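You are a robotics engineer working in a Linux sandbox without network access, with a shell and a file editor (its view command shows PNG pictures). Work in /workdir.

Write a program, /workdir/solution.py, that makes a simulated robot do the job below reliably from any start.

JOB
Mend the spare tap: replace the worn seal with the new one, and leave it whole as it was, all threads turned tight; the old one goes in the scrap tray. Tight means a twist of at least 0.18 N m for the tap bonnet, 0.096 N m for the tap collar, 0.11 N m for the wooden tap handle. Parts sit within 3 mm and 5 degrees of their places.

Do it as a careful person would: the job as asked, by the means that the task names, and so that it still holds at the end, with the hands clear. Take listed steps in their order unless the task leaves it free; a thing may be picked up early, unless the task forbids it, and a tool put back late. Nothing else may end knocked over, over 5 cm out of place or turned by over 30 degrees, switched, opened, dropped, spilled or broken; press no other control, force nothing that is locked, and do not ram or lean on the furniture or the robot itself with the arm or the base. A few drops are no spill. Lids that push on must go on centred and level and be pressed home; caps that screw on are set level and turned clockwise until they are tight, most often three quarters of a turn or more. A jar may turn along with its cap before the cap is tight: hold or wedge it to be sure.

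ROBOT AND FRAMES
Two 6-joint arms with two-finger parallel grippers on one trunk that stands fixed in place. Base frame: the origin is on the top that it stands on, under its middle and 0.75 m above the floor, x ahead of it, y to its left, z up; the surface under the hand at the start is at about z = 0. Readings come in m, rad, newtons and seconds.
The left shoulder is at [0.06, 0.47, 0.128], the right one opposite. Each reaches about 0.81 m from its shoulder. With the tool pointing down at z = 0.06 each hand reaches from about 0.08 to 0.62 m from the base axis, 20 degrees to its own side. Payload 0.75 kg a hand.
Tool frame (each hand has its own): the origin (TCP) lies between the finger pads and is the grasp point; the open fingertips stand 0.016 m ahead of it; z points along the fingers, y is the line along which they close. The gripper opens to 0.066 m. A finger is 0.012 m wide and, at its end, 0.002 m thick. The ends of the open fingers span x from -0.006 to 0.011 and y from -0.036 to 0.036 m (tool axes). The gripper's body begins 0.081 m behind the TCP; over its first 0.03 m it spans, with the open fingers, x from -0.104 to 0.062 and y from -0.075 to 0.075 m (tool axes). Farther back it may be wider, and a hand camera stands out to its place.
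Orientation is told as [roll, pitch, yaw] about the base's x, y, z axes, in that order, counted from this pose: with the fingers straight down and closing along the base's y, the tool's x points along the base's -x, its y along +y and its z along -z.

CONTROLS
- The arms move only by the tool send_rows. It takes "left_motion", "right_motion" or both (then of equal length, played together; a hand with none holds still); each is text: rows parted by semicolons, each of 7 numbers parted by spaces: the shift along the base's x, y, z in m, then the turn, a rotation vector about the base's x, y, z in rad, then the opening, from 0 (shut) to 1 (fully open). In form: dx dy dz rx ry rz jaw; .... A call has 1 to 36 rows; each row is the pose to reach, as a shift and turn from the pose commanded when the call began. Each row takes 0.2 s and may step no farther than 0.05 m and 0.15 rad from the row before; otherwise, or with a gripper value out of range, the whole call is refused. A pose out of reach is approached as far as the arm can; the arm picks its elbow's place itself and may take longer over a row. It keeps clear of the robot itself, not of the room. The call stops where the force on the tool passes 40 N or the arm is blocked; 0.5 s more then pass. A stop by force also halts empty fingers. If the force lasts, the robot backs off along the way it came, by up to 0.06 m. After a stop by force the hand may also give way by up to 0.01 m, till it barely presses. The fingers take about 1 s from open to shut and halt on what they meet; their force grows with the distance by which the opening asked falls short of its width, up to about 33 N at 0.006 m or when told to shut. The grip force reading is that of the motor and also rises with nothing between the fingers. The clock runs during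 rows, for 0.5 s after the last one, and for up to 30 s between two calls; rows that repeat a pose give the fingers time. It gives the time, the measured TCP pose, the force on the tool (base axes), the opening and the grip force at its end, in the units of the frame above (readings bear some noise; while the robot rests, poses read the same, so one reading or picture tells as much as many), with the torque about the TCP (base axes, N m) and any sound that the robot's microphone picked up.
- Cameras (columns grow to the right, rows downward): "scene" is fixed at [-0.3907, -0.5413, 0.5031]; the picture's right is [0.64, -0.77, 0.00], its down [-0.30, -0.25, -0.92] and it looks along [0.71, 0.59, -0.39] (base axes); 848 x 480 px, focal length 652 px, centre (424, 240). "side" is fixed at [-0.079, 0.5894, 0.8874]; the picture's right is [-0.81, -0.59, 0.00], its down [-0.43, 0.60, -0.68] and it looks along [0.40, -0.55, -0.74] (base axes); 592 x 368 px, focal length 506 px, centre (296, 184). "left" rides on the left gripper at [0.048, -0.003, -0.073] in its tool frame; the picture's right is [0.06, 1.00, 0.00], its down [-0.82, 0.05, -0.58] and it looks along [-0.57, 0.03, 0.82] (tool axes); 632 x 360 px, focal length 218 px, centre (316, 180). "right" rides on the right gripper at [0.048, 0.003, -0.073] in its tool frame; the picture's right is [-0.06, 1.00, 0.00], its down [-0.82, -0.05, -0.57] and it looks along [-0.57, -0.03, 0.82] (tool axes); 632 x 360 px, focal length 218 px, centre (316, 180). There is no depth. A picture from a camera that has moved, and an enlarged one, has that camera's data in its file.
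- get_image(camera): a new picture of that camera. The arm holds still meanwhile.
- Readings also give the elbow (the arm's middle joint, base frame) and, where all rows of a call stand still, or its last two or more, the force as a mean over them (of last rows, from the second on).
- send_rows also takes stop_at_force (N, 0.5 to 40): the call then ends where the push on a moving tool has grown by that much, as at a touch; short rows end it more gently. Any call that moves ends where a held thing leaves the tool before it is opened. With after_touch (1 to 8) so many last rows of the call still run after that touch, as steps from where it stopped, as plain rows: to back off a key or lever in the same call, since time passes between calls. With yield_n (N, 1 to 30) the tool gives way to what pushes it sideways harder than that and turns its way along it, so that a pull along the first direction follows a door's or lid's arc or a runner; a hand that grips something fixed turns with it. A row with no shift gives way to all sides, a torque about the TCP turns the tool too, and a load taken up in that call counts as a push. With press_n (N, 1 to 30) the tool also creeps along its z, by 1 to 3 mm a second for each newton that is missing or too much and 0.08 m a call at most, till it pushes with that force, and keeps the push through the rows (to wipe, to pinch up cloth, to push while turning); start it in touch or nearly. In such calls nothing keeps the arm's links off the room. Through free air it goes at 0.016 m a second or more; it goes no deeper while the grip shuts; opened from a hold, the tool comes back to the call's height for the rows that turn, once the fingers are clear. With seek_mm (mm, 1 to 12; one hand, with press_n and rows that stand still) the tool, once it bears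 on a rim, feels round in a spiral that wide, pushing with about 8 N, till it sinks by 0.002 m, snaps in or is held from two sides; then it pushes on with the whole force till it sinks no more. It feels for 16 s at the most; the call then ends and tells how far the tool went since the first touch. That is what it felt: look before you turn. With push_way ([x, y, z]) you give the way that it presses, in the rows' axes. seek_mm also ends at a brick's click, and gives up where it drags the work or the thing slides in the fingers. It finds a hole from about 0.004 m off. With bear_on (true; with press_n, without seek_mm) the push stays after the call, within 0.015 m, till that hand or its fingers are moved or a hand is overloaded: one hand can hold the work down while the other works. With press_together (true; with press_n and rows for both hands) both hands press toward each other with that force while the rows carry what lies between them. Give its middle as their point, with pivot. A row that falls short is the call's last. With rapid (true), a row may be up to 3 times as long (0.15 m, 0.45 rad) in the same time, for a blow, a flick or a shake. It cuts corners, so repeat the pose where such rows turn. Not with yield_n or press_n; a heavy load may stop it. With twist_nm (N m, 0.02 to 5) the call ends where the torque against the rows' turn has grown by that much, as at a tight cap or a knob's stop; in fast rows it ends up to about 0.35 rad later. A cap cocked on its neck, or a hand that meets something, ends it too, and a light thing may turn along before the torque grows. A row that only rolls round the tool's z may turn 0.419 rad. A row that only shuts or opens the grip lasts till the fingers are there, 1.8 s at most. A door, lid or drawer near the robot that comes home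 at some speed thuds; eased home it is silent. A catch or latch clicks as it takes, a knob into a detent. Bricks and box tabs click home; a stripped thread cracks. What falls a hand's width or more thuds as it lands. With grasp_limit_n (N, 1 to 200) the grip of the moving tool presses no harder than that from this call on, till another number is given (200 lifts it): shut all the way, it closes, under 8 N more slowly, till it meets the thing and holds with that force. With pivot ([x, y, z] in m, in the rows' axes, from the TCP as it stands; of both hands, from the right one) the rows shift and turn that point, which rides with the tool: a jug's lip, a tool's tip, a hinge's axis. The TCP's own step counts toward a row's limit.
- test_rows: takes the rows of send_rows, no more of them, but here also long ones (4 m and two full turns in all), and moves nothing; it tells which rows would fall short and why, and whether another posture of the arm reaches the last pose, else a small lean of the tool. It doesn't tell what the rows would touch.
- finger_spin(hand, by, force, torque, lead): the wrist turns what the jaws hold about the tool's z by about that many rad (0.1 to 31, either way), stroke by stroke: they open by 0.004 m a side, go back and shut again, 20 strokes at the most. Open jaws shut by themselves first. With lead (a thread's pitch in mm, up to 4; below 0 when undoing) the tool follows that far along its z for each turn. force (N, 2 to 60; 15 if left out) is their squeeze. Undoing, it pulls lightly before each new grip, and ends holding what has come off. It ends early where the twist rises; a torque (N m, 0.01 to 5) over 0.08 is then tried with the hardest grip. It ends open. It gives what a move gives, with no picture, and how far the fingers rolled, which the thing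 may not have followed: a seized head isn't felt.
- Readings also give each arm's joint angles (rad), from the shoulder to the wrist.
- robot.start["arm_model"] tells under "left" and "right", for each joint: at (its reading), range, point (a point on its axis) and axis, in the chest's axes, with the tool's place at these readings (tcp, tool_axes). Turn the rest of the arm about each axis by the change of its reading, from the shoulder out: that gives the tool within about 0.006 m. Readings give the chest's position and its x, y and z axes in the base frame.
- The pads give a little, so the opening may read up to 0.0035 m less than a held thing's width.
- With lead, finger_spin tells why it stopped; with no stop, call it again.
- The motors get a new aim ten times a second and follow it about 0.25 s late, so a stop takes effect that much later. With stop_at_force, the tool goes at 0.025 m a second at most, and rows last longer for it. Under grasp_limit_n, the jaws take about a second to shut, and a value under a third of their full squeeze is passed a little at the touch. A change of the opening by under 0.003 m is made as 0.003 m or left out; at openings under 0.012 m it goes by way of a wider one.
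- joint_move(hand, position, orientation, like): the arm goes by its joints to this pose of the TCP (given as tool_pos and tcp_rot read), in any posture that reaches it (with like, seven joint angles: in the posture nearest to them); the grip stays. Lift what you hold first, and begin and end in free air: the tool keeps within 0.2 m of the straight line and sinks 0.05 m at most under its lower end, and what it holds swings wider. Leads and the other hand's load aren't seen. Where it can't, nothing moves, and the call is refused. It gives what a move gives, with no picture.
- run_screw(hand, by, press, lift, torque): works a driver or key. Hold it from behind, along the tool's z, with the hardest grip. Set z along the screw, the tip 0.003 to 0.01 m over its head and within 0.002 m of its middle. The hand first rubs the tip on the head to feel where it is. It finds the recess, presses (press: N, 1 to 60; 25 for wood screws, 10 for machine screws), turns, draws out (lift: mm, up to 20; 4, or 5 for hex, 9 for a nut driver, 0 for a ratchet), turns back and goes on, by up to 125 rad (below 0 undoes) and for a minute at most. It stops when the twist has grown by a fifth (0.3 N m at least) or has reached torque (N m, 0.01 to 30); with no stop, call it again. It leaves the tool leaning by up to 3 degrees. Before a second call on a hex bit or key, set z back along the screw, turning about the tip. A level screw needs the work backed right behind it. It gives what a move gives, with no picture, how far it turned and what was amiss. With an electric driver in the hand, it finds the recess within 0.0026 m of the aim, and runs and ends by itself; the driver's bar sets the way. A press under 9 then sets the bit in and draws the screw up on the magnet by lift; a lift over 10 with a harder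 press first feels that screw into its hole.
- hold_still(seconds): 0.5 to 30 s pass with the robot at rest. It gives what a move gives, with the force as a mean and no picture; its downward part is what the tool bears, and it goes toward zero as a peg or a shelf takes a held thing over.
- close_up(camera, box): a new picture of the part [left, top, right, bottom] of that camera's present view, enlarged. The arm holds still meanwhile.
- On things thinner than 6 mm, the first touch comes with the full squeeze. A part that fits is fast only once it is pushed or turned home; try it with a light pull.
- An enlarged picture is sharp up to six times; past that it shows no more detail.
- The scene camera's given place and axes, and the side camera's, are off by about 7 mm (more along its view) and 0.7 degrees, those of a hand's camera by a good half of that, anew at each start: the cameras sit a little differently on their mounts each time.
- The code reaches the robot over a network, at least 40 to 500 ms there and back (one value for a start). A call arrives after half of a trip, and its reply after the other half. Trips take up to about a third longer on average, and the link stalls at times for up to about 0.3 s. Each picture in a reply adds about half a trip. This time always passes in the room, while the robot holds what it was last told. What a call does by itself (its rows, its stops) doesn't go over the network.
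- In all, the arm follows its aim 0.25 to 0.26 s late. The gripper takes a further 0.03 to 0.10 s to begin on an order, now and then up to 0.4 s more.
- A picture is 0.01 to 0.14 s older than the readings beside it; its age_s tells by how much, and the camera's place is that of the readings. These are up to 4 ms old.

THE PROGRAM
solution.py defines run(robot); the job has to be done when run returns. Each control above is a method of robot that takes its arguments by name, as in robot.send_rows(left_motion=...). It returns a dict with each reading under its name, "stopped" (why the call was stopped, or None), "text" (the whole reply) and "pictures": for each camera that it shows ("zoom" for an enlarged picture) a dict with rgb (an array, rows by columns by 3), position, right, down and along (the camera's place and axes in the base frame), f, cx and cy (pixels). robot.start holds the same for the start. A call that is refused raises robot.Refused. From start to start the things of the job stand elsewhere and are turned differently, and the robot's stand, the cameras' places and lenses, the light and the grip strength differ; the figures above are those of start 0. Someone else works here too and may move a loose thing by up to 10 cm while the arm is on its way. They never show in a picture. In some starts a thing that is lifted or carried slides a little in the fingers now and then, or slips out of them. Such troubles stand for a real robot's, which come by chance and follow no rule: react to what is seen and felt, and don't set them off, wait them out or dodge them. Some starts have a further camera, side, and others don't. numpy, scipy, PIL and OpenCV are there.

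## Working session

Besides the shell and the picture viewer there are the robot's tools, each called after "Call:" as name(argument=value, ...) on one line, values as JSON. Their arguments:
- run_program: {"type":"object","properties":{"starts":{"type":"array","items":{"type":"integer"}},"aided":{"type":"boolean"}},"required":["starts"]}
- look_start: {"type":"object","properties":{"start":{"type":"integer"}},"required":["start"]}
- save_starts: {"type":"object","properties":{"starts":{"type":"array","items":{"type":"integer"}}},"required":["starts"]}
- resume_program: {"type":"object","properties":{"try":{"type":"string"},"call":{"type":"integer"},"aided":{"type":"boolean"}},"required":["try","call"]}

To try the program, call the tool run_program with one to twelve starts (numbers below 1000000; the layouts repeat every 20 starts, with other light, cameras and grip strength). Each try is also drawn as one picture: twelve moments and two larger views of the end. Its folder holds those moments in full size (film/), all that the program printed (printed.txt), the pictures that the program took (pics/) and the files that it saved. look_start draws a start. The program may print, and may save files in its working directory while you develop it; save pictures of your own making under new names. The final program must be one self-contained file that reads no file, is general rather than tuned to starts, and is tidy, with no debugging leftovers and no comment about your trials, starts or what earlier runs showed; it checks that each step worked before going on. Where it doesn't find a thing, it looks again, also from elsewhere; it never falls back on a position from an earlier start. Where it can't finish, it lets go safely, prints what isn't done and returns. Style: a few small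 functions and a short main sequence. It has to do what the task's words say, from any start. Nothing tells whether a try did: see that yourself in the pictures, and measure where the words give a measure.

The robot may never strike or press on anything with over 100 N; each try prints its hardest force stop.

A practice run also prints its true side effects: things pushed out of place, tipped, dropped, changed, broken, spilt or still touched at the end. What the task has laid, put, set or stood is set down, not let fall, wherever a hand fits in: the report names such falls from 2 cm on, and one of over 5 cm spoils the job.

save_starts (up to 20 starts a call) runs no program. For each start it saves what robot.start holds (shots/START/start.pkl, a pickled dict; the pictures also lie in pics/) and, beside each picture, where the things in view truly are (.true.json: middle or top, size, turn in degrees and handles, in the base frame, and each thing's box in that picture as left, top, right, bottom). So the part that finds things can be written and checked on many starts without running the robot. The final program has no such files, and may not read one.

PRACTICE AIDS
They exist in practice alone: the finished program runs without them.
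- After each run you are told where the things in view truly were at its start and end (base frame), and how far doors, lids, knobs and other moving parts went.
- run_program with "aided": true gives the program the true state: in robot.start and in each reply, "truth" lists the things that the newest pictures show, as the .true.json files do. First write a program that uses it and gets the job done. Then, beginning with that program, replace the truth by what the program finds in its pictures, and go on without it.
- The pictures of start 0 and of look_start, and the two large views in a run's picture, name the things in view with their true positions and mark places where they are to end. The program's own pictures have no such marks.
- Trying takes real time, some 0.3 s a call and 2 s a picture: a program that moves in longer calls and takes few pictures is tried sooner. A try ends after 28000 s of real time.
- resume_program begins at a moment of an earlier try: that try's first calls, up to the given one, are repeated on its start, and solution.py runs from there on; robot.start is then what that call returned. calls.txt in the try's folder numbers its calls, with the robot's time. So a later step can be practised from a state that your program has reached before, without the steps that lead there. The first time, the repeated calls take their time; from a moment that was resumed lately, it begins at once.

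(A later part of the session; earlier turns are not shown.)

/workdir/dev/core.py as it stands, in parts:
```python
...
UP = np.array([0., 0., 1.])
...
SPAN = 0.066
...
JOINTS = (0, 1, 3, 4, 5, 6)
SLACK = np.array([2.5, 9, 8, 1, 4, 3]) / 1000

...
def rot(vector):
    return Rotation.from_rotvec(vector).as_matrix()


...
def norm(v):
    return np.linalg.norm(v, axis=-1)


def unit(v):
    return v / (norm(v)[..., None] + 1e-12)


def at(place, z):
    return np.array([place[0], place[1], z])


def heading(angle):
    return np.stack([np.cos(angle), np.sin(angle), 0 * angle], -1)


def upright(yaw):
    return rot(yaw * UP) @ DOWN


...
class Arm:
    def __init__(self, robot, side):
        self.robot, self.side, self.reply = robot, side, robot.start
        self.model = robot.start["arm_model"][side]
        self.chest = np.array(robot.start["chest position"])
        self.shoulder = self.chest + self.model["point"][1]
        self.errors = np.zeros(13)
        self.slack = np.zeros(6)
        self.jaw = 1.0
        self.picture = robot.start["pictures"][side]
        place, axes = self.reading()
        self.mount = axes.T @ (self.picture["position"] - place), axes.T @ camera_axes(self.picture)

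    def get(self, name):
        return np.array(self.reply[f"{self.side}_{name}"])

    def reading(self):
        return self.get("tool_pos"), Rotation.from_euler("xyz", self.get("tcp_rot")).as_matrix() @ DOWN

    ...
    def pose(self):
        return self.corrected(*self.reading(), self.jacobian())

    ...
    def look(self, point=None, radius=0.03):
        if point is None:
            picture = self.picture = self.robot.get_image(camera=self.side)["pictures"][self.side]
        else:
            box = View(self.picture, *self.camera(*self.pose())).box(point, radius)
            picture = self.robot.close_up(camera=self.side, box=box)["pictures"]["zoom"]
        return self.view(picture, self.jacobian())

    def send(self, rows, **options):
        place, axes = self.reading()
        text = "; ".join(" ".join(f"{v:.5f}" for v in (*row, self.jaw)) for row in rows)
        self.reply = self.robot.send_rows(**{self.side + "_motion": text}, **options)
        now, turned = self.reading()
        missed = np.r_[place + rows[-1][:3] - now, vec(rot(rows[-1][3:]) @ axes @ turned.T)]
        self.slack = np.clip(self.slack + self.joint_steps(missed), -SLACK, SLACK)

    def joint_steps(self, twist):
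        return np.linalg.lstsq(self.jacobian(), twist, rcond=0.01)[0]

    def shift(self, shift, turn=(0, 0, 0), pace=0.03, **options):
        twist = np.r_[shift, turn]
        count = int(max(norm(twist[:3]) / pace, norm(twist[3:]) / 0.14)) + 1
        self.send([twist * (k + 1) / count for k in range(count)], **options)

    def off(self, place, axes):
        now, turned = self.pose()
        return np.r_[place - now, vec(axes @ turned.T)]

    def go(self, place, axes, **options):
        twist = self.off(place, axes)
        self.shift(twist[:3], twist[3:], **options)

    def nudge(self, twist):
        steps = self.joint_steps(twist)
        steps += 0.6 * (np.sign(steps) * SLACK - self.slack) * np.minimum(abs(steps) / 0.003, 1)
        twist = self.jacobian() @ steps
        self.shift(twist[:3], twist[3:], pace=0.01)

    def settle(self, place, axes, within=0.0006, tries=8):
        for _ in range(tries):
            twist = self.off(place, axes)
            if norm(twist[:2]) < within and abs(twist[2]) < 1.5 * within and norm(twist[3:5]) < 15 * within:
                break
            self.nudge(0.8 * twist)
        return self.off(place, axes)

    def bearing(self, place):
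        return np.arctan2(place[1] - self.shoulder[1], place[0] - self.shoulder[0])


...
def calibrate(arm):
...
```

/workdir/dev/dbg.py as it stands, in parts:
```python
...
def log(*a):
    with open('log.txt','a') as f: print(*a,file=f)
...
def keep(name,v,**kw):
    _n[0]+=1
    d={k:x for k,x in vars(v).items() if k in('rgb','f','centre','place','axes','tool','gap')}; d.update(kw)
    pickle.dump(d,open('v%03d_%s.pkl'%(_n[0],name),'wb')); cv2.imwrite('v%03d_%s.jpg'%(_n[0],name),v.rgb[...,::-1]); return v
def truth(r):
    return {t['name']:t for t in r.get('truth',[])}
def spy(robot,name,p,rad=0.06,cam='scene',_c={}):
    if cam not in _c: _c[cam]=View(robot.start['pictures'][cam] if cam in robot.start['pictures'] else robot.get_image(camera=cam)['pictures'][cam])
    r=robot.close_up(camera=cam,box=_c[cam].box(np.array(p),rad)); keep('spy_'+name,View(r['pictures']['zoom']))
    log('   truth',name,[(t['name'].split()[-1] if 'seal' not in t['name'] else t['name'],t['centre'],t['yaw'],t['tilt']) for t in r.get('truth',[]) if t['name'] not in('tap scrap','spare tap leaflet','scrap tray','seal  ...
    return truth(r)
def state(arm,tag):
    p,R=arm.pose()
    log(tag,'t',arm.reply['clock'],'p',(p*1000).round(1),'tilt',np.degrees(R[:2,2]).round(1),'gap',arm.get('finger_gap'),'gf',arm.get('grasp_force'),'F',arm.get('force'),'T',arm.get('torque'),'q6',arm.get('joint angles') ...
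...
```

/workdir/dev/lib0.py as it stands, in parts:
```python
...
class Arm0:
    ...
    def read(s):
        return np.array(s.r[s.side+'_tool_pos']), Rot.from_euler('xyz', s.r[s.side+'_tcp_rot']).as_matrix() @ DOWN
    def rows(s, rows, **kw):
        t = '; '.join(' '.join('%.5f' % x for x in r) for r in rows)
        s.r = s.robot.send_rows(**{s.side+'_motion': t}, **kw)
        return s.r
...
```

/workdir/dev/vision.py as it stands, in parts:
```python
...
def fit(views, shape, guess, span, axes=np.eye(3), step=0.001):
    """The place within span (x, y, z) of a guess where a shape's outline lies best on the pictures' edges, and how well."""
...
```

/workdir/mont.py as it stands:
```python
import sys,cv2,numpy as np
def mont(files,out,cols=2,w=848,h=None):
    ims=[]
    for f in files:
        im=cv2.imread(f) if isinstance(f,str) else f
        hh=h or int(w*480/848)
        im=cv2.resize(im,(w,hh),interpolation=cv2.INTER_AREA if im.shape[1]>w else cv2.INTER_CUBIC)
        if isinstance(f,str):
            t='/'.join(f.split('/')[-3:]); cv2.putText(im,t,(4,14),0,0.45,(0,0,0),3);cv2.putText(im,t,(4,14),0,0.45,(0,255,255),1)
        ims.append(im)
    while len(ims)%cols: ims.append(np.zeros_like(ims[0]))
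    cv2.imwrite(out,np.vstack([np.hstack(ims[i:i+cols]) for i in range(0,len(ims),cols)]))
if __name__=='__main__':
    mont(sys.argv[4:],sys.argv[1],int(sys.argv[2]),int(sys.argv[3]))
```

```bash
cd /workdir; cat runs/008*/log.txt | tr -s ' '
```

```text
start 0.0 [ 318.5 -152.7 275.3] [-0.5 -0.6] lag [ -0. -11. 15. 0. -19. 5.] [0.887 0.204 0. 1.147 0. 1.805 0.881] [ 0. -0.01 -0.02] 
go 3.4 [ 357.4 -222.5 182.6] [-0.2 0.2] lag [ 5. -16. 20. -8. -34. 9.] [ 0.691 0.101 0. 1.597 0.005 1.443 -0.003] [-0.01 0.09 0.01] 
settled 12.4 [ 360.3 -219.8 179.9] [-0.2 0. ] lag [ 3. -5. 11. -9. -25. 13.] [ 0.695 0.115 0. 1.587 0.002 1.442 -0.002] [0. 0.03 0. ] 
roll aim 14.2 [ 361.9 -221.1 179.2] [ 0.4 -0.3] lag [ 3. -4. 7. 2. -17. 16.] [ 0.693 0.115 0. 1.59 -0.007 1.433 1.248] [ 0.09 -0.03 -0.01] 
roll aim 15.9 [ 360.8 -221.4 179.2] [ 0.2 -0.7] lag [ 0. -5. 8. 5. -25. 5.] [ 0.696 0.115 0. 1.59 -0.012 1.44 2.51 ] [ 0.09 -0.03 -0.01] 
roll aim 18.2 [ 361. -219.8 179.2] [ 0.4 -0.2] lag [ -0. -4. 6. -0. -16. 3.] [ 0.696 0.115 0. 1.59 -0.007 1.435 0.002] [ 0. -0.01 -0.02] 
roll aim 20.0 [ 359.6 -220.8 179.3] [-0. -0.4] lag [ 0. -4. 7. -1. -25. 0.] [ 0.696 0.115 0. 1.59 -0.007 1.443 -1.248] [ 0.03 -0.04 0. ] 
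roll aim 21.7 [ 359.7 -220.8 179.5] [-0.1 -0.5] lag [ 0. -5. 9. -1. -28. 1.] [ 0.696 0.115 0. 1.588 -0.007 1.443 -2.501] [0.01 0.03 0. ] 
roll aim 25.2 [ 360.2 -220.4 178.5] [ 0.3 -0.6] lag [ -3. -6. 6. 5. -22. 8.] [ 0.7 0.115 0. 1.592 -0.012 1.438 2.496] [ 0.08 -0.05 0. ] 
roll aim 27.6 [ 360.4 -219.9 178.6] [ 0.3 -0.4] lag [ -2. -5. 6. 2. -18. -0.] [ 0.7 0.115 0. 1.592 -0.009 1.435 0.005] [-0.03 -0.01 -0.01] 
j3 1 28.7 [ 359.5 -219. 178.6] [ 0.1 -0.2] lag [ -3. -4. 5. 5. -18. 2.] [ 0.7 0.115 0. 1.592 -0.003 1.435 0.005] [-0.05 0.04 0.01] 
j3 1 29.8 [ 358.2 -217.5 178.5] [-0.3 0.3] lag [ -2. -4. 5. 2. -18. 2.] [0.7 0.115 0. 1.592 0.007 1.435 0.005] [ 0.02 -0.09 -0.03] 
j3 1 31.0 [ 357.5 -216.6 178.7] [-0.4 0.5] lag [ -2. -4. 6. 5. -18. 0.] [0.698 0.115 0. 1.592 0.012 1.436 0.005] [ 0.03 -0.08 0.01] 
j3 1 32.1 [ 356.5 -215.3 178.8] [-0.8 0.9] lag [ -2. -4. 6. 4. -18. 2.] [0.698 0.115 0. 1.592 0.021 1.436 0.005] [-0.02 -0.03 -0.02] 
j3 1 33.2 [ 354.9 -213.5 179. ] [-1.4 1.5] lag [ -1. -5. 8. -2. -21. 4.] [0.698 0.115 0. 1.592 0.035 1.438 0.002] [ 0.04 -0.09 0. ] 
j3 -1 34.5 [ 356.6 -214.8 178.9] [-0.9 1.3] lag [ 1. -4. 6. -3. -17. 7.] [0.696 0.115 0. 1.592 0.028 1.433 0. ] [-0.01 -0.02 0.02] 
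j3 -1 35.7 [ 357.7 -215.9 178.9] [-0.6 0.9] lag [ 0. -5. 7. -2. -17. 5.] [0.696 0.115 0. 1.592 0.019 1.433 0. ] [0.09 0.01 0.03] 
j3 -1 36.8 [ 358.1 -217.3 178.8] [-0.4 0.5] lag [ -0. -4. 6. -3. -19. 6.] [0.696 0.115 0. 1.592 0.012 1.436 0. ] [ 0.09 -0.07 0.03] 
j3 -1 37.9 [ 358.4 -217.6 179. ] [-0.5 0.5] lag [ 1. -6. 9. -11. -22. 7.] [0.696 0.115 0. 1.59 0.012 1.436 0. ] [ 0.01 0.01 -0.03] 
j3 -1 39.1 [ 360.2 -218.9 179. ] [0. 0.2] lag [ 1. -5. 8. -9. -18. 6.] [0.696 0.115 0. 1.59 0.002 1.435 0. ] [ 0.09 -0.03 -0.01] 
j3 -1 40.2 [ 361.3 -220.7 179.2] [ 0.3 -0.4] lag [ 1. -5. 9. -6. -21. 6.] [ 0.696 0.115 0. 1.59 -0.009 1.436 0. ] [ 0.1 -0.03 -0.01] 
j3 -1 41.3 [ 362. -221.9 179.2] [ 0.6 -0.7] lag [ 2. -4. 8. -8. -20. 7.] [ 0.696 0.115 0. 1.59 -0.016 1.436 0. ] [ 0.09 -0.03 0.01] 
j4 1 42.5 [ 362. -222. 179.2] [ 0.6 -0.7] lag [ 2. -4. 7. -8. -12. 7.] [ 0.696 0.115 0. 1.59 -0.017 1.436 0. ] [0.03 0.05 0.01] 
j4 1 43.6 [ 361.2 -223. 179. ] [ 0.4 -1. ] lag [ 1. -5. 7. -5. -11. 6.] [ 0.696 0.115 0. 1.592 -0.017 1.443 0. ] [ 0.03 -0.05 0.01] 
j4 1 44.8 [ 359.6 -224.2 178.9] [-0.1 -1.3] lag [ 1. -4. 6. -6. -11. 7.] [ 0.696 0.115 0. 1.592 -0.017 1.45 0. ] [ 0.09 -0.07 -0.02] 
j4 1 45.9 [ 357.9 -225.7 179.2] [-0.6 -1.8] lag [ 1. -4. 7. -6. -16. 5.] [ 0.696 0.115 0. 1.592 -0.017 1.463 0. ] [ 0.07 -0.06 0. ] 
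j4 1 47.0 [ 356.3 -226.8 179.1] [-1. -2.1] lag [ 1. -4. 6. -6. -16. 5.] [ 0.695 0.115 0. 1.592 -0.017 1.473 0. ] [ 0.08 -0.08 0.02] 
j4 -1 48.2 [ 356.7 -226.6 179.1] [-0.9 -2. ] lag [ 1. -4. 6. -6. -22. 5.] [ 0.695 0.115 0. 1.592 -0.017 1.471 0. ] [-0.02 0.09 -0.01] 
j4 -1 49.3 [ 357.1 -226.5 179.3] [-0.8 -2. ] lag [ 2. -4. 7. -6. -29. 5.] [ 0.695 0.115 0. 1.592 -0.017 1.47 0. ] [-0.06 0.09 0.01] 
j4 -1 50.4 [ 359.7 -224.5 179.3] [-0.1 -1.4] lag [ 2. -4. 8. -6. -22. 6.] [ 0.695 0.115 0. 1.592 -0.017 1.454 0. ] [-0.05 0.09 -0.04] 
j4 -1 51.6 [ 360.6 -223.7 179.1] [ 0.2 -1.2] lag [ 1. -4. 7. -5. -23. 5.] [ 0.695 0.115 0. 1.592 -0.017 1.447 0. ] [-0.03 0.07 0.03] 
j4 -1 52.7 [ 362. -222.7 178.9] [ 0.6 -0.7] lag [ 2. -3. 5. -6. -19. 8.] [ 0.695 0.115 0. 1.592 -0.017 1.436 0. ] [-0.05 0.08 0. ] 
j4 -1 53.9 [ 363.2 -221.8 179. ] [ 0.8 -0.6] lag [ 2. -4. 7. -6. -23. 8.] [ 0.695 0.115 0. 1.592 -0.017 1.431 0. ] [-0.03 0.07 -0.02] 
j4 -1 55.0 [ 365.2 -220.9 178.8] [ 1.4 -0.2] lag [ 3. -4. 7. -5. -19. 8.] [ 0.693 0.115 0. 1.592 -0.017 1.421 -0.002] [-0.07 0.1 0.03] 
settled 64.1 [ 360. -220.1 179. ] [ 0.1 -0.2] lag [ 2. -5. 12. -3. -17. 8.] [ 0.696 0.113 0. 1.592 -0.003 1.436 0. ] [-0.05 0.08 -0.02] 
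stop 65.9 [ 359.7 -220.5 178.8] [-0. -0.3] lag [0. 0. 0. 0. 0. 0.] [ 0.696 0.113 0. 1.593 -0.003 1.438 0. ] [0.05 0.01 0.01] es on the row's line, as far along as the tool got
zero 67.0 [ 359.5 -220.3 178.8] [-0. -0.3] lag [-1. 0. -0. -0. 0. -1.] [ 0.696 0.113 0. 1.593 -0.003 1.438 0.002] [-0.04 0.08 0. ] 
roll aim 69.3 [ 357.1 -222.6 180.4] [-1. -1.9] lag [ -5. -9. 17. 10. -39. 3.] [ 0.702 0.124 0. 1.576 -0.014 1.478 2.496] [ 0.04 -0.09 0. ] 
roll aim 72.9 [ 357.2 -222.7 177.6] [-1.7 -0.9] lag [ 6. -9. 7. -11. -27. -0.] [ 0.691 0.124 0. 1.585 0.007 1.466 -2.498] [ 0.1 -0.05 -0.03] 
roll aim 75.2 [ 359.8 -221.1 176. ] [-0.6 -0.8] lag [ 1. -8. 1. 0. -5. 6.] [ 0.695 0.124 0. 1.59 -0.003 1.443 -0.007] [0. 0.03 0. ] 
```

```bash
cd /workdir; python3 - <<'E'
s=open('dev/core.py').read()
s=s.replace("SLACK = np.array([2.5, 9, 8, 1, 4, 3]) / 1000","SLACK = np.array([2.5, 9, 8, 4, 4, 3]) / 1000")
s=s.replace("""        self.jaw = 1.0
""","""        self.jaw = 1.0
        self.aim = -UP
""")
s=s.replace("""        self.slack = np.clip(self.slack + self.joint_steps(missed), -SLACK, SLACK)
""","""        self.slack = np.clip(self.slack + self.joint_steps(missed), -SLACK, SLACK)
        self.aim = rot(rows[-1][3:]) @ self.aim
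        if norm(self.aim - turned[:, 2]) > 0.06 or "measured one" in (self.reply["stopped"] or ""):
            self.aim = turned[:, 2]

    def grip(self, gap, **options):
        self.jaw = gap / SPAN
        self.send([np.zeros(6)], **options)

    def wrist(self):
        return self.get("joint angles")[6]

    def roll(self, to, rise=0.0, pace=0.41, **options):
        before, angle = self.reading()[1][:, 2], to - self.wrist()
        count = int(abs(angle) / pace) + 1
        self.send([np.r_[rise * UP, angle * self.aim] * (k + 1) / count for k in range(count)], **options)
        if abs(angle) > 2 and self.get("grasp_force") < 2 and not self.reply["stopped"]:
            drift = self.reading()[1][:, 2] - before
            self.aim = unit(self.aim + np.linalg.lstsq(np.eye(3) - rot(-angle * self.aim), drift, rcond=0.3)[0])
""")
open('dev/core.py','w').write(s)
E
cat >> dev/dbg.py <<'E'
class Proxy:
    def __init__(s,robot,n=0): s._r,s.n,s.start,s.Refused=robot,n,robot.start,robot.Refused
    def __getattr__(s,k):
        def f(**kw):
            s.n+=1; return getattr(s._r,k)(**kw)
        return f
def checkpoint(name,arm,**kw):
    d={k:v for k,v in vars(arm).items() if k not in('robot','picture','reply')}
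    d['picture']=dict(arm.picture,rgb=np.zeros((360,632,0),np.uint8)); d['reply']={k:v for k,v in arm.reply.items() if k not in('pictures','arm_model')}
    cams={c:dict(p,rgb=np.zeros((*p['rgb'].shape[:2],0),np.uint8)) for c,p in arm.robot.start['pictures'].items()}
    pickle.dump((d,kw,arm.robot.n,cams),open('cp_%s.pkl'%name,'wb')); log('CHECKPOINT',name,'call',arm.robot.n)
def restore(robot):
    import base64
    d,kw,n,cams=pickle.loads(base64.b64decode(STATE))
    robot=Proxy(robot,n); robot.start=dict(robot.start,pictures=cams)
    arm=Arm.__new__(Arm); vars(arm).update(d); arm.robot=robot
    return robot,arm,kw
E
cat > dev/emb.sh <<'E'
#!/bin/bash
echo "STATE='$(base64 -w0 $1)'"
E
chmod +x dev/emb.sh
cat > dev/lg.sh <<'E'
#!/bin/bash
cat "$@" | sed -E "s/\('stand', (\[[^]]*\]), ([-0-9.]*), 0\)/stand\1\2/; s/np.float64//g; s/array//g; s/stopped in row ([0-9]*) \(right hand\): /STOP\1 /; s/['()]//g; s/, /,/g" | tr -s ' ' | cut -c1-${W:-230}
E
chmod +x dev/lg.sh
cat > dev/exp.py <<'E'
HANDLE=([(9.5,0),(9.5,11.5),(11.6,40),(15,78.7),(14,86.4),(7.8,93)],[(7.8,93),(9.5,0),(9.5,11.5)])
def descend(arm,p,R,step=.006):
    for _ in range(40):
        e=arm.off(p,R)
        if e[2]>-.0008: return e
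        e[2]=max(e[2],-step)/.8; arm.nudge(.8*e)
def now_axes(arm):
    R=arm.pose()[1]; return upright(np.arctan2(-R[0,1],R[1,1]))
def undo(arm,robot,p,width,pitch,n=10,tap=None,first=0,need=.004):
    for k in range(n):
        arm.grip(width+.009)
        arm.roll(2.5);state(arm,'back')
        arm.settle(p,now_axes(arm),.0008,tries=4)
        arm.grip(0);state(arm,'  grip')
        arm.roll(-2.5,rise=pitch*.8);state(arm,'  turned');p=p+pitch*.8*UP
        if k<first: continue
        z0=arm.pose()[0][2]
        arm.shift([0,0,.009],pace=.002,stop_at_force=8);state(arm,'  pull')
        spy(robot,'undo',at(tap,.135),.04)
        if arm.pose()[0][2]>z0+.003 and not arm.reply['stopped']: return p
def park(arm,robot,spot,hold):
    arm.roll(0);p=arm.pose()[0]
    keep('inhand',arm.look(p-.01*UP,.025))
    R=upright(arm.bearing(spot))
    arm.go(at(spot,max(p[2],.16)),R);arm.go(at(spot,hold+.02),R);arm.settle(at(spot,hold+.01),R,.001,3)
    arm.shift([0,0,-.02],pace=.002,stop_at_force=6);state(arm,'placed')
    arm.grip(min(float(arm.get('finger_gap'))+.022,.066));state(arm,'open');keep('placed',arm.look(at(spot,.01),.025))
    arm.shift([0,0,.04]);keep('above',arm.look(at(spot,.01),.025));arm.go(at(spot,.2),R);spy(robot,'parked',at(spot,.03),.06)
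E
cat dev/core.py dev/vision.py dev/dbg.py dev/exp.py > solution.py; cat >> solution.py <<'E'
def run(robot):
    robot=Proxy(robot)
    left=Arm(robot,'left'); arm=Arm(robot,'right')
    T=truth(robot.start)
    left.go(at(left.pose()[0],.33),upright(0)); left.go(np.array([.28,.50,.33]),upright(0))
    arm.go(at(arm.pose()[0],.32),upright(0))
    shots=calibrate(arm)
    tap=np.array(T['spare tap stand']['centre'])
    R=upright(arm.bearing(tap));out=heading(arm.bearing(tap))
    arm.go(at(tap-.06*out,.28),R);arm.go(at(tap-.06*out,.235),R)
    v=keep('tap',arm.look(at(tap,.195),.06))
    p,sc=fit([v],HANDLE,at(tap,.146),[.02,.02,0]);p,sc=fit([v],HANDLE,p,[.006,.006,.006]);log('handle',p,sc)
    arm.jaw=.048/SPAN
    arm.go(p+[0,0,.06]-.03*out,R);arm.go(p+[0,0,.042],R)
    log(arm.settle(p+[0,0,.04],R,.001,4));state(arm,'at')
    undo(arm,robot,p+[0,0,.04],.027,.001,tap=tap,first=5)
    arm.shift([0,0,.02],stop_at_force=8);state(arm,'up')
    park(arm,robot,np.array([.38,-.52,0]),.04)
    checkpoint('collar',arm,p=p,tap=tap)
    arm.jaw=.04/SPAN
    arm.go(p+[0,0,.05],R);keep('collar',arm.look(p-.01*UP,.03));spy(robot,'collar',at(tap,.135),.03)
    arm.go(p+[0,0,.02],R);descend(arm,p+[0,0,.001],R);keep('collar',arm.look(p-.01*UP,.03))
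    undo(arm,robot,p+[0,0,.001],.024,.001,tap=tap,first=1)
    arm.shift([0,0,.03],stop_at_force=8);state(arm,'up')
    checkpoint('collaroff',arm,p=p,tap=tap)
    park(arm,robot,np.array([.38,-.38,0]),.016)
    arm.jaw=.048/SPAN
    arm.go(p+[0,0,.04],R);keep('bonnet',arm.look(p-.015*UP,.03));spy(robot,'bonnet',at(tap,.135),.03)
    checkpoint('bonnet',arm,p=p,tap=tap)
E
```

```text
(no output)
```

Call:
run_program(starts=[0,9], aided=true)

```text
start 0: the program ran to its end; ended at 200 s after 163 calls; force stops 0; side effects: none; picture: runs/009_start0/film.png
truly, at the start (base frame, m): spare tap stand middle [0.217, -0.089, 0.076], turned -87.0 degrees; new seal middle [0.195, -0.315, 0.027], turned -108.0 degrees; tap bonnet middle [0.217, -0.089, 0.117], turned -87.0 degrees; tap collar middle [0.217, -0.089, 0.14], turned -87.0 degrees; wooden tap handle middle [0.217, -0.089, 0.193], turned -87.0 degrees; tap scrap top [0.232, 0.118, 0.004], turned -73.0 degrees; spare tap leaflet middle [0.49, -0.146, 0.133], turned -100.0 degrees; seal board middle [0.195, -0.315, 0.017], turned -108.0 degrees
truly, at the end (base frame, m): spare tap stand middle [0.217, -0.089, 0.076], turned -87.0 degrees; new seal middle [0.195, -0.315, 0.027], turned -108.0 degrees; tap bonnet middle [0.217, -0.089, 0.117], turned -87.0 degrees; tap collar middle [0.381, -0.381, 0.006], turned 123.0 degrees; wooden tap handle middle [0.381, -0.522, 0.047], turned -42.0 degrees; tap scrap top [0.232, 0.118, 0.004], turned -73.0 degrees; scrap tray middle [0.232, 0.118, 0.013], turned -73.0 degrees; seal board middle [0.195, -0.315, 0.017], turned -108.0 degrees; spare tap leaflet middle [0.524, -0.139, 0.133], turned -93.0 degrees

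start 9: the program ran to its end; ended at 211 s after 153 calls; force stops 0; side effects: none; picture: runs/009_start9/film.png
truly, at the start (base frame, m): spare tap stand middle [0.209, -0.052, 0.076], turned -114.0 degrees; new seal middle [0.245, -0.299, 0.027], turned -106.0 degrees; tap bonnet middle [0.209, -0.052, 0.117], turned -114.0 degrees; tap collar middle [0.209, -0.052, 0.14], turned -114.0 degrees; wooden tap handle middle [0.209, -0.052, 0.193], turned -114.0 degrees; tap scrap top [0.311, 0.203, 0.004], turned -110.0 degrees; scrap tray middle [0.311, 0.203, 0.013], turned -110.0 degrees; seal board middle [0.245, -0.299, 0.017], turned -106.0 degrees; spare tap leaflet middle [0.542, -0.006, 0.133], turned -94.0 degrees
truly, at the end (base frame, m): spare tap stand middle [0.208, -0.052, 0.076], turned -113.0 degrees; new seal middle [0.245, -0.299, 0.027], turned -106.0 degrees; tap bonnet middle [0.208, -0.052, 0.117], turned -113.0 degrees; tap collar middle [0.374, -0.378, 0.006], turned 115.0 degrees; wooden tap handle middle [0.371, -0.518, 0.047], turned -68.0 degrees; tap scrap top [0.311, 0.203, 0.004], turned -110.0 degrees; seal board middle [0.245, -0.299, 0.017], turned -106.0 degrees; scrap tray middle [0.311, 0.203, 0.013], turned -110.0 degrees; spare tap leaflet middle [0.542, -0.006, 0.133], turned -94.0 degrees
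```

```bash
cd /workdir; dev/lg.sh runs/009_start0/log.txt | tail -n +3; ls runs/009_start0/*.jpg | wc -l; python3 mont.py /tmp/a.png 4 480 $(ls runs/009_start0/v*.jpg | grep -v -e undo -e _tap)
```

```text
handle [ 0.2152 -0.0858 0.1443] 0.7958579102525001
[ 0.0006 -0.0001 0.0015 0.0048 -0.0042 0.0006]
at t 38.6 p [214.6 -85.6 182.9] tilt [-0.2 -0.3] gap 0.0479 gf 0.2 F [-1.4 -1.5 -1.6] T [-0.09 0.03 -0.01] q6 0.059 
back t 41.4 p [215.6 -83.9 183.7] tilt [0. 0.1] gap 0.0361 gf 0.0 F [-0.6 -1.2 -0.8] T [-0.03 0.08 -0.02] q6 2.501 
 grip t 45.4 p [214.7 -86.2 182.2] tilt [-0.1 -0.4] gap 0.0201 gf 33.2 F [1.7 6.1 0.7] T [-0.05 0.14 0.08] q6 2.501 
 turned t 48.5 p [215.5 -86.4 182.8] tilt [-0.1 -0.1] gap 0.0201 gf 33.1 F [ 1.5 4.2 -8.8] T [ 0.01 -0.13 -0.03] q6 -2.494 
back t 52.6 p [215.2 -87.9 183.5] tilt [-0.2 -0.3] gap 0.0365 gf 0.0 F [-0.1 -0.2 -1.3] T [ 0.08 0.01 -0.01] q6 2.489 
 grip t 56.9 p [214.5 -85.2 185.8] tilt [-0. 0.2] gap 0.0209 gf 33.0 F [-0.7 1. 5.1] T [-0.03 -0.02 0. ] q6 2.491 
 turned t 60.0 p [216.4 -86. 186.3] tilt [-0.2 0.2] gap 0.0209 gf 33.4 F [-0.3 1.8 1.9] T [-0.25 -0.11 0. ] q6 -2.491 
back t 64.1 p [214.9 -86.5 185.2] tilt [-0.1 -0.1] gap 0.0357 gf 0.0 F [-0.6 -2. -0.6] T [ 0.06 -0.08 -0.02] q6 2.489 
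 grip t 68.2 p [214. -84.9 183.2] tilt [ 0.1 -0.2] gap 0.0201 gf 33.2 F [1.8 3.9 1.6] T [-0.14 0.14 0.01] q6 2.491 
 turned t 71.4 p [216.5 -85.8 183.7] tilt [-0. -0.1] gap 0.0201 gf 33.1 F [ 1.7 6. -4.6] T [-0.11 -0.03 -0.02] q6 -2.489 
back t 75.9 p [214.4 -85.8 183.9] tilt [ 0.1 -0.4] gap 0.0361 gf 0.0 F [0.9 0.5 0.1] T [ 0. -0.05 0. ] q6 2.489 
 grip t 80.2 p [214.6 -86.2 186.5] tilt [ 0.1 -0.3] gap 0.0205 gf 33.3 F [0.6 3. 0.2] T [-0.05 0.09 0.02] q6 2.482 
 turned t 83.3 p [215.4 -86.4 187.3] tilt [ 0.1 -0.5] gap 0.0205 gf 33.0 F [1.4 4.3 0.5] T [0.04 0.03 0. ] q6 -2.494 
back t 87.4 p [215.9 -87.7 187.6] tilt [-0.1 -0.1] gap 0.0357 gf 0.2 F [1. 3.4 0.8] T [-0.07 0.07 -0.04] q6 2.489 
 grip t 91.5 p [214.5 -85.1 189. ] tilt [0. 0.1] gap 0.0209 gf 32.8 F [-0.4 -0.3 6.1] T [-0.07 -0.07 -0.01] q6 2.494 
 turned t 94.7 p [216.5 -85.9 189.4] tilt [-0.4 0. ] gap 0.0209 gf 33.0 F [ 0.7 -2.1 3.6] T [-0.01 0.14 -0.03] q6 -2.496 
back t 98.8 p [215.7 -85. 187.7] tilt [-0.1 -0.1] gap 0.0361 gf 0.0 F [-2. -1.7 0.5] T [ 0.07 -0.08 0.02] q6 2.491 
 grip t 103.1 p [214.8 -86.1 185.4] tilt [-0. -0.5] gap 0.0201 gf 33.3 F [ 1.7 5.4 -0.1] T [-0.06 0.12 0.01] q6 2.489 
 turned t 106.2 p [215.1 -86.6 185.9] tilt [ 0. -0.5] gap 0.0201 gf 33.4 F [ 0.8 1.3 -0.4] T [ 0.16 -0.08 0. ] q6 -2.491 
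 pull t 107.8 p [214.5 -87.8 193. ] tilt [-0.2 -1. ] gap 0.0201 gf 32.8 F [-0.5 -1.3 -2.7] T [ 0.04 -0.04 0.04] q6 -2.498 
 truth undo [stand[0.217,-0.089,0.076]-87.0,new seal,[0.195,-0.315,0.027],-108.0,0,bonnet,[0.217,-0.089,0.117],-87.0,0,collar,[0.217,-0.089,0.14],-87.0,0,handle,[0.215,-0.09,0.204],-179.0,1]
up t 109.2 p [214.7 -87.7 212.7] tilt [-0.2 -1. ] gap 0.0201 gf 33.0 F [-0.8 -0.3 -2. ] T [ 0.08 -0.05 0.01] q6 -2.498 
placed t 122.2 p [ 380.1 -520.5 34.6] tilt [0.3 0.1] gap 0.0201 gf 33.0 F [1.8 0.1 1.7] T [-0.03 -0.15 0.04] q6 0.054 STOP11 the force on the tool changed by as much as was asked; the commanded pose now lies on the rows line,as fa
open t 123.3 p [ 378.1 -520. 34.4] tilt [-0.3 0.1] gap 0.0422 gf 0.0 F [-1.9 0.6 0. ] T [-0.04 -0.09 -0.02] q6 0.054 
 truth parked [stand[0.217,-0.089,0.076]-87.0,new seal,[0.195,-0.315,0.027],-108.0,0,bonnet,[0.217,-0.089,0.117],-87.0,0,collar,[0.217,-0.089,0.14],-87.0,0,handle,[0.381,-0.522,0.047],-42.0,0]
CHECKPOINT collar call 102
 truth collar [stand[0.217,-0.089,0.076]-87.0,new seal,[0.195,-0.315,0.027],-108.0,0,bonnet,[0.217,-0.089,0.117],-87.0,0,collar,[0.217,-0.089,0.14],-87.0,0,handle,[0.381,-0.522,0.047],-42.0,0]
back t 136.8 p [214.8 -86.3 141.7] tilt [-0.2 -0.2] gap 0.0331 gf 0.0 F [1.1 2.5 1.6] T [-0.07 0.06 -0.02] q6 2.489 
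 grip t 140.1 p [214.2 -85.5 144.9] tilt [ 0. -0.3] gap 0.0228 gf 33.3 F [-1.2 -4.4 0.3] T [0.03 0.01 0. ] q6 2.492 
 turned t 143.2 p [216.1 -86. 145.5] tilt [ 0. -0.2] gap 0.0228 gf 32.9 F [-0.6 -1.7 0.2] T [-0.17 -0.03 -0.03] q6 -2.492 
back t 147.3 p [216. -83.8 146.8] tilt [0.2 0.3] gap 0.0327 gf 0.1 F [ 0.4 -0.2 -0.1] T [-0.02 -0.01 0.02] q6 2.496 
 grip t 151.3 p [214.7 -86.3 145.1] tilt [-0.3 -0.2] gap 0.0228 gf 33.0 F [-0.4 1.9 -0.5] T [-0.05 0.02 -0.01] q6 2.492 
 turned t 154.5 p [215.1 -86.5 146.2] tilt [-0.1 -0.1] gap 0.0228 gf 33.0 F [ 0.1 1.4 -0.1] T [-0.21 -0.03 0.01] q6 -2.487 
 pull t 156.0 p [215. -86.5 146.2] tilt [0. 0.1] gap 0.0228 gf 32.5 F [0.1 0.1 6.4] T [-0.23 -0.02 0.02] q6 -2.489 STOP4 the force on the tool changed by as much as was asked; the commanded pose now lies on the rows line,as far al
 truth undo [stand[0.217,-0.089,0.076]-87.0,new seal,[0.195,-0.315,0.027],-108.0,0,bonnet,[0.217,-0.089,0.117],-87.0,0,collar,[0.217,-0.089,0.142],118.0,0,handle,[0.381,-0.522,0.047],-42.0,0]
back t 160.2 p [216.6 -85. 145.9] tilt [0.3 0.6] gap 0.0327 gf 0.0 F [1. 1.9 0.2] T [-0.1 -0.01 0.01] q6 2.494 
 grip t 164.3 p [214.1 -85.1 146.3] tilt [ 0.1 -0.3] gap 0.022 gf 32.9 F [-0.4 -0.7 0.2] T [-0.1 0.12 0.01] q6 2.499 
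 turned t 167.6 p [216. -86. 146.7] tilt [ 0.3 -0.3] gap 0.0217 gf 32.9 F [ 1.6 0.1 -0.2] T [-0.02 0. -0.04] q6 -2.485 
 pull t 168.9 p [215.9 -86. 146.7] tilt [ 0.4 -0.4] gap 0.0217 gf 33.1 F [-0.5 -1.5 -0.2] T [ 0. 0.04 -0.02] q6 -2.487 STOP4 the force on the tool changed by as much as was asked; the commanded pose now lies on the rows line,as fa
 truth undo [stand[0.217,-0.089,0.076]-87.0,new seal,[0.195,-0.315,0.027],-108.0,0,bonnet,[0.217,-0.089,0.117],-87.0,0,collar,[0.217,-0.089,0.143],35.0,0,handle,[0.381,-0.522,0.047],-42.0,0]
back t 173.1 p [215.4 -84.3 145.2] tilt [0.3 0.3] gap 0.0327 gf 0.0 F [ 0.8 -0.1 0. ] T [-0.01 -0.04 -0.01] q6 2.489 
 grip t 175.7 p [214.6 -85.6 147.8] tilt [-0.3 -0.3] gap 0.0217 gf 32.6 F [-2.2 -3. -0.8] T [ 0.06 -0.08 0.08] q6 2.487 
 turned t 178.8 p [215.6 -86.7 148.3] tilt [-0.6 -0.2] gap 0.0217 gf 33.2 F [-0.6 -0.8 -0.7] T [-0.06 -0.02 0.01] q6 -2.498 
 pull t 180.4 p [216.1 -86. 155. ] tilt [-0.7 -0.2] gap 0.0217 gf 33.3 F [ 0.1 -0.4 -2.4] T [-0.01 -0.01 0.02] q6 -2.505 
 truth undo [stand[0.217,-0.089,0.076]-87.0,new seal,[0.195,-0.315,0.027],-108.0,0,bonnet,[0.217,-0.089,0.117],-87.0,0,collar,[0.217,-0.088,0.15],-40.0,1,handle,[0.381,-0.522,0.047],-42.0,0]
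up t 182.2 p [216.5 -84.5 182. ] tilt [-0.8 -0.5] gap 0.0217 gf 32.9 F [-0.2 0.4 -3.7] T [ 0.1 -0.02 0. ] q6 -2.503 
CHECKPOINT collaroff call 147
placed t 193.0 p [ 379.4 -379.3 14.6] tilt [-0.3 0.2] gap 0.0217 gf 33.1 F [ 0.9 -0.2 2.8] T [-0.06 0.06 -0.01] q6 0.045 STOP9 the force on the tool changed by as much as was asked; the commanded pose now lies on the rows line,as 
open t 194.1 p [ 379.2 -377.8 14.6] tilt [-0.2 0.3] gap 0.0437 gf 0.1 F [ 0.9 1.6 -0.6] T [ 0.08 0.09 -0.02] q6 0.049 
 truth parked [stand[0.217,-0.089,0.076]-87.0,new seal,[0.195,-0.315,0.027],-108.0,0,bonnet,[0.217,-0.089,0.117],-87.0,0,collar,[0.381,-0.381,0.006],123.0,0,handle,[0.381,-0.522,0.047],-42.0,0]
 truth bonnet [stand[0.217,-0.089,0.076]-87.0,new seal,[0.195,-0.315,0.027],-108.0,0,bonnet,[0.217,-0.089,0.117],-87.0,0,collar,[0.381,-0.381,0.006],123.0,0,handle,[0.381,-0.522,0.047],-42.0,0]
CHECKPOINT bonnet call 163
18
```

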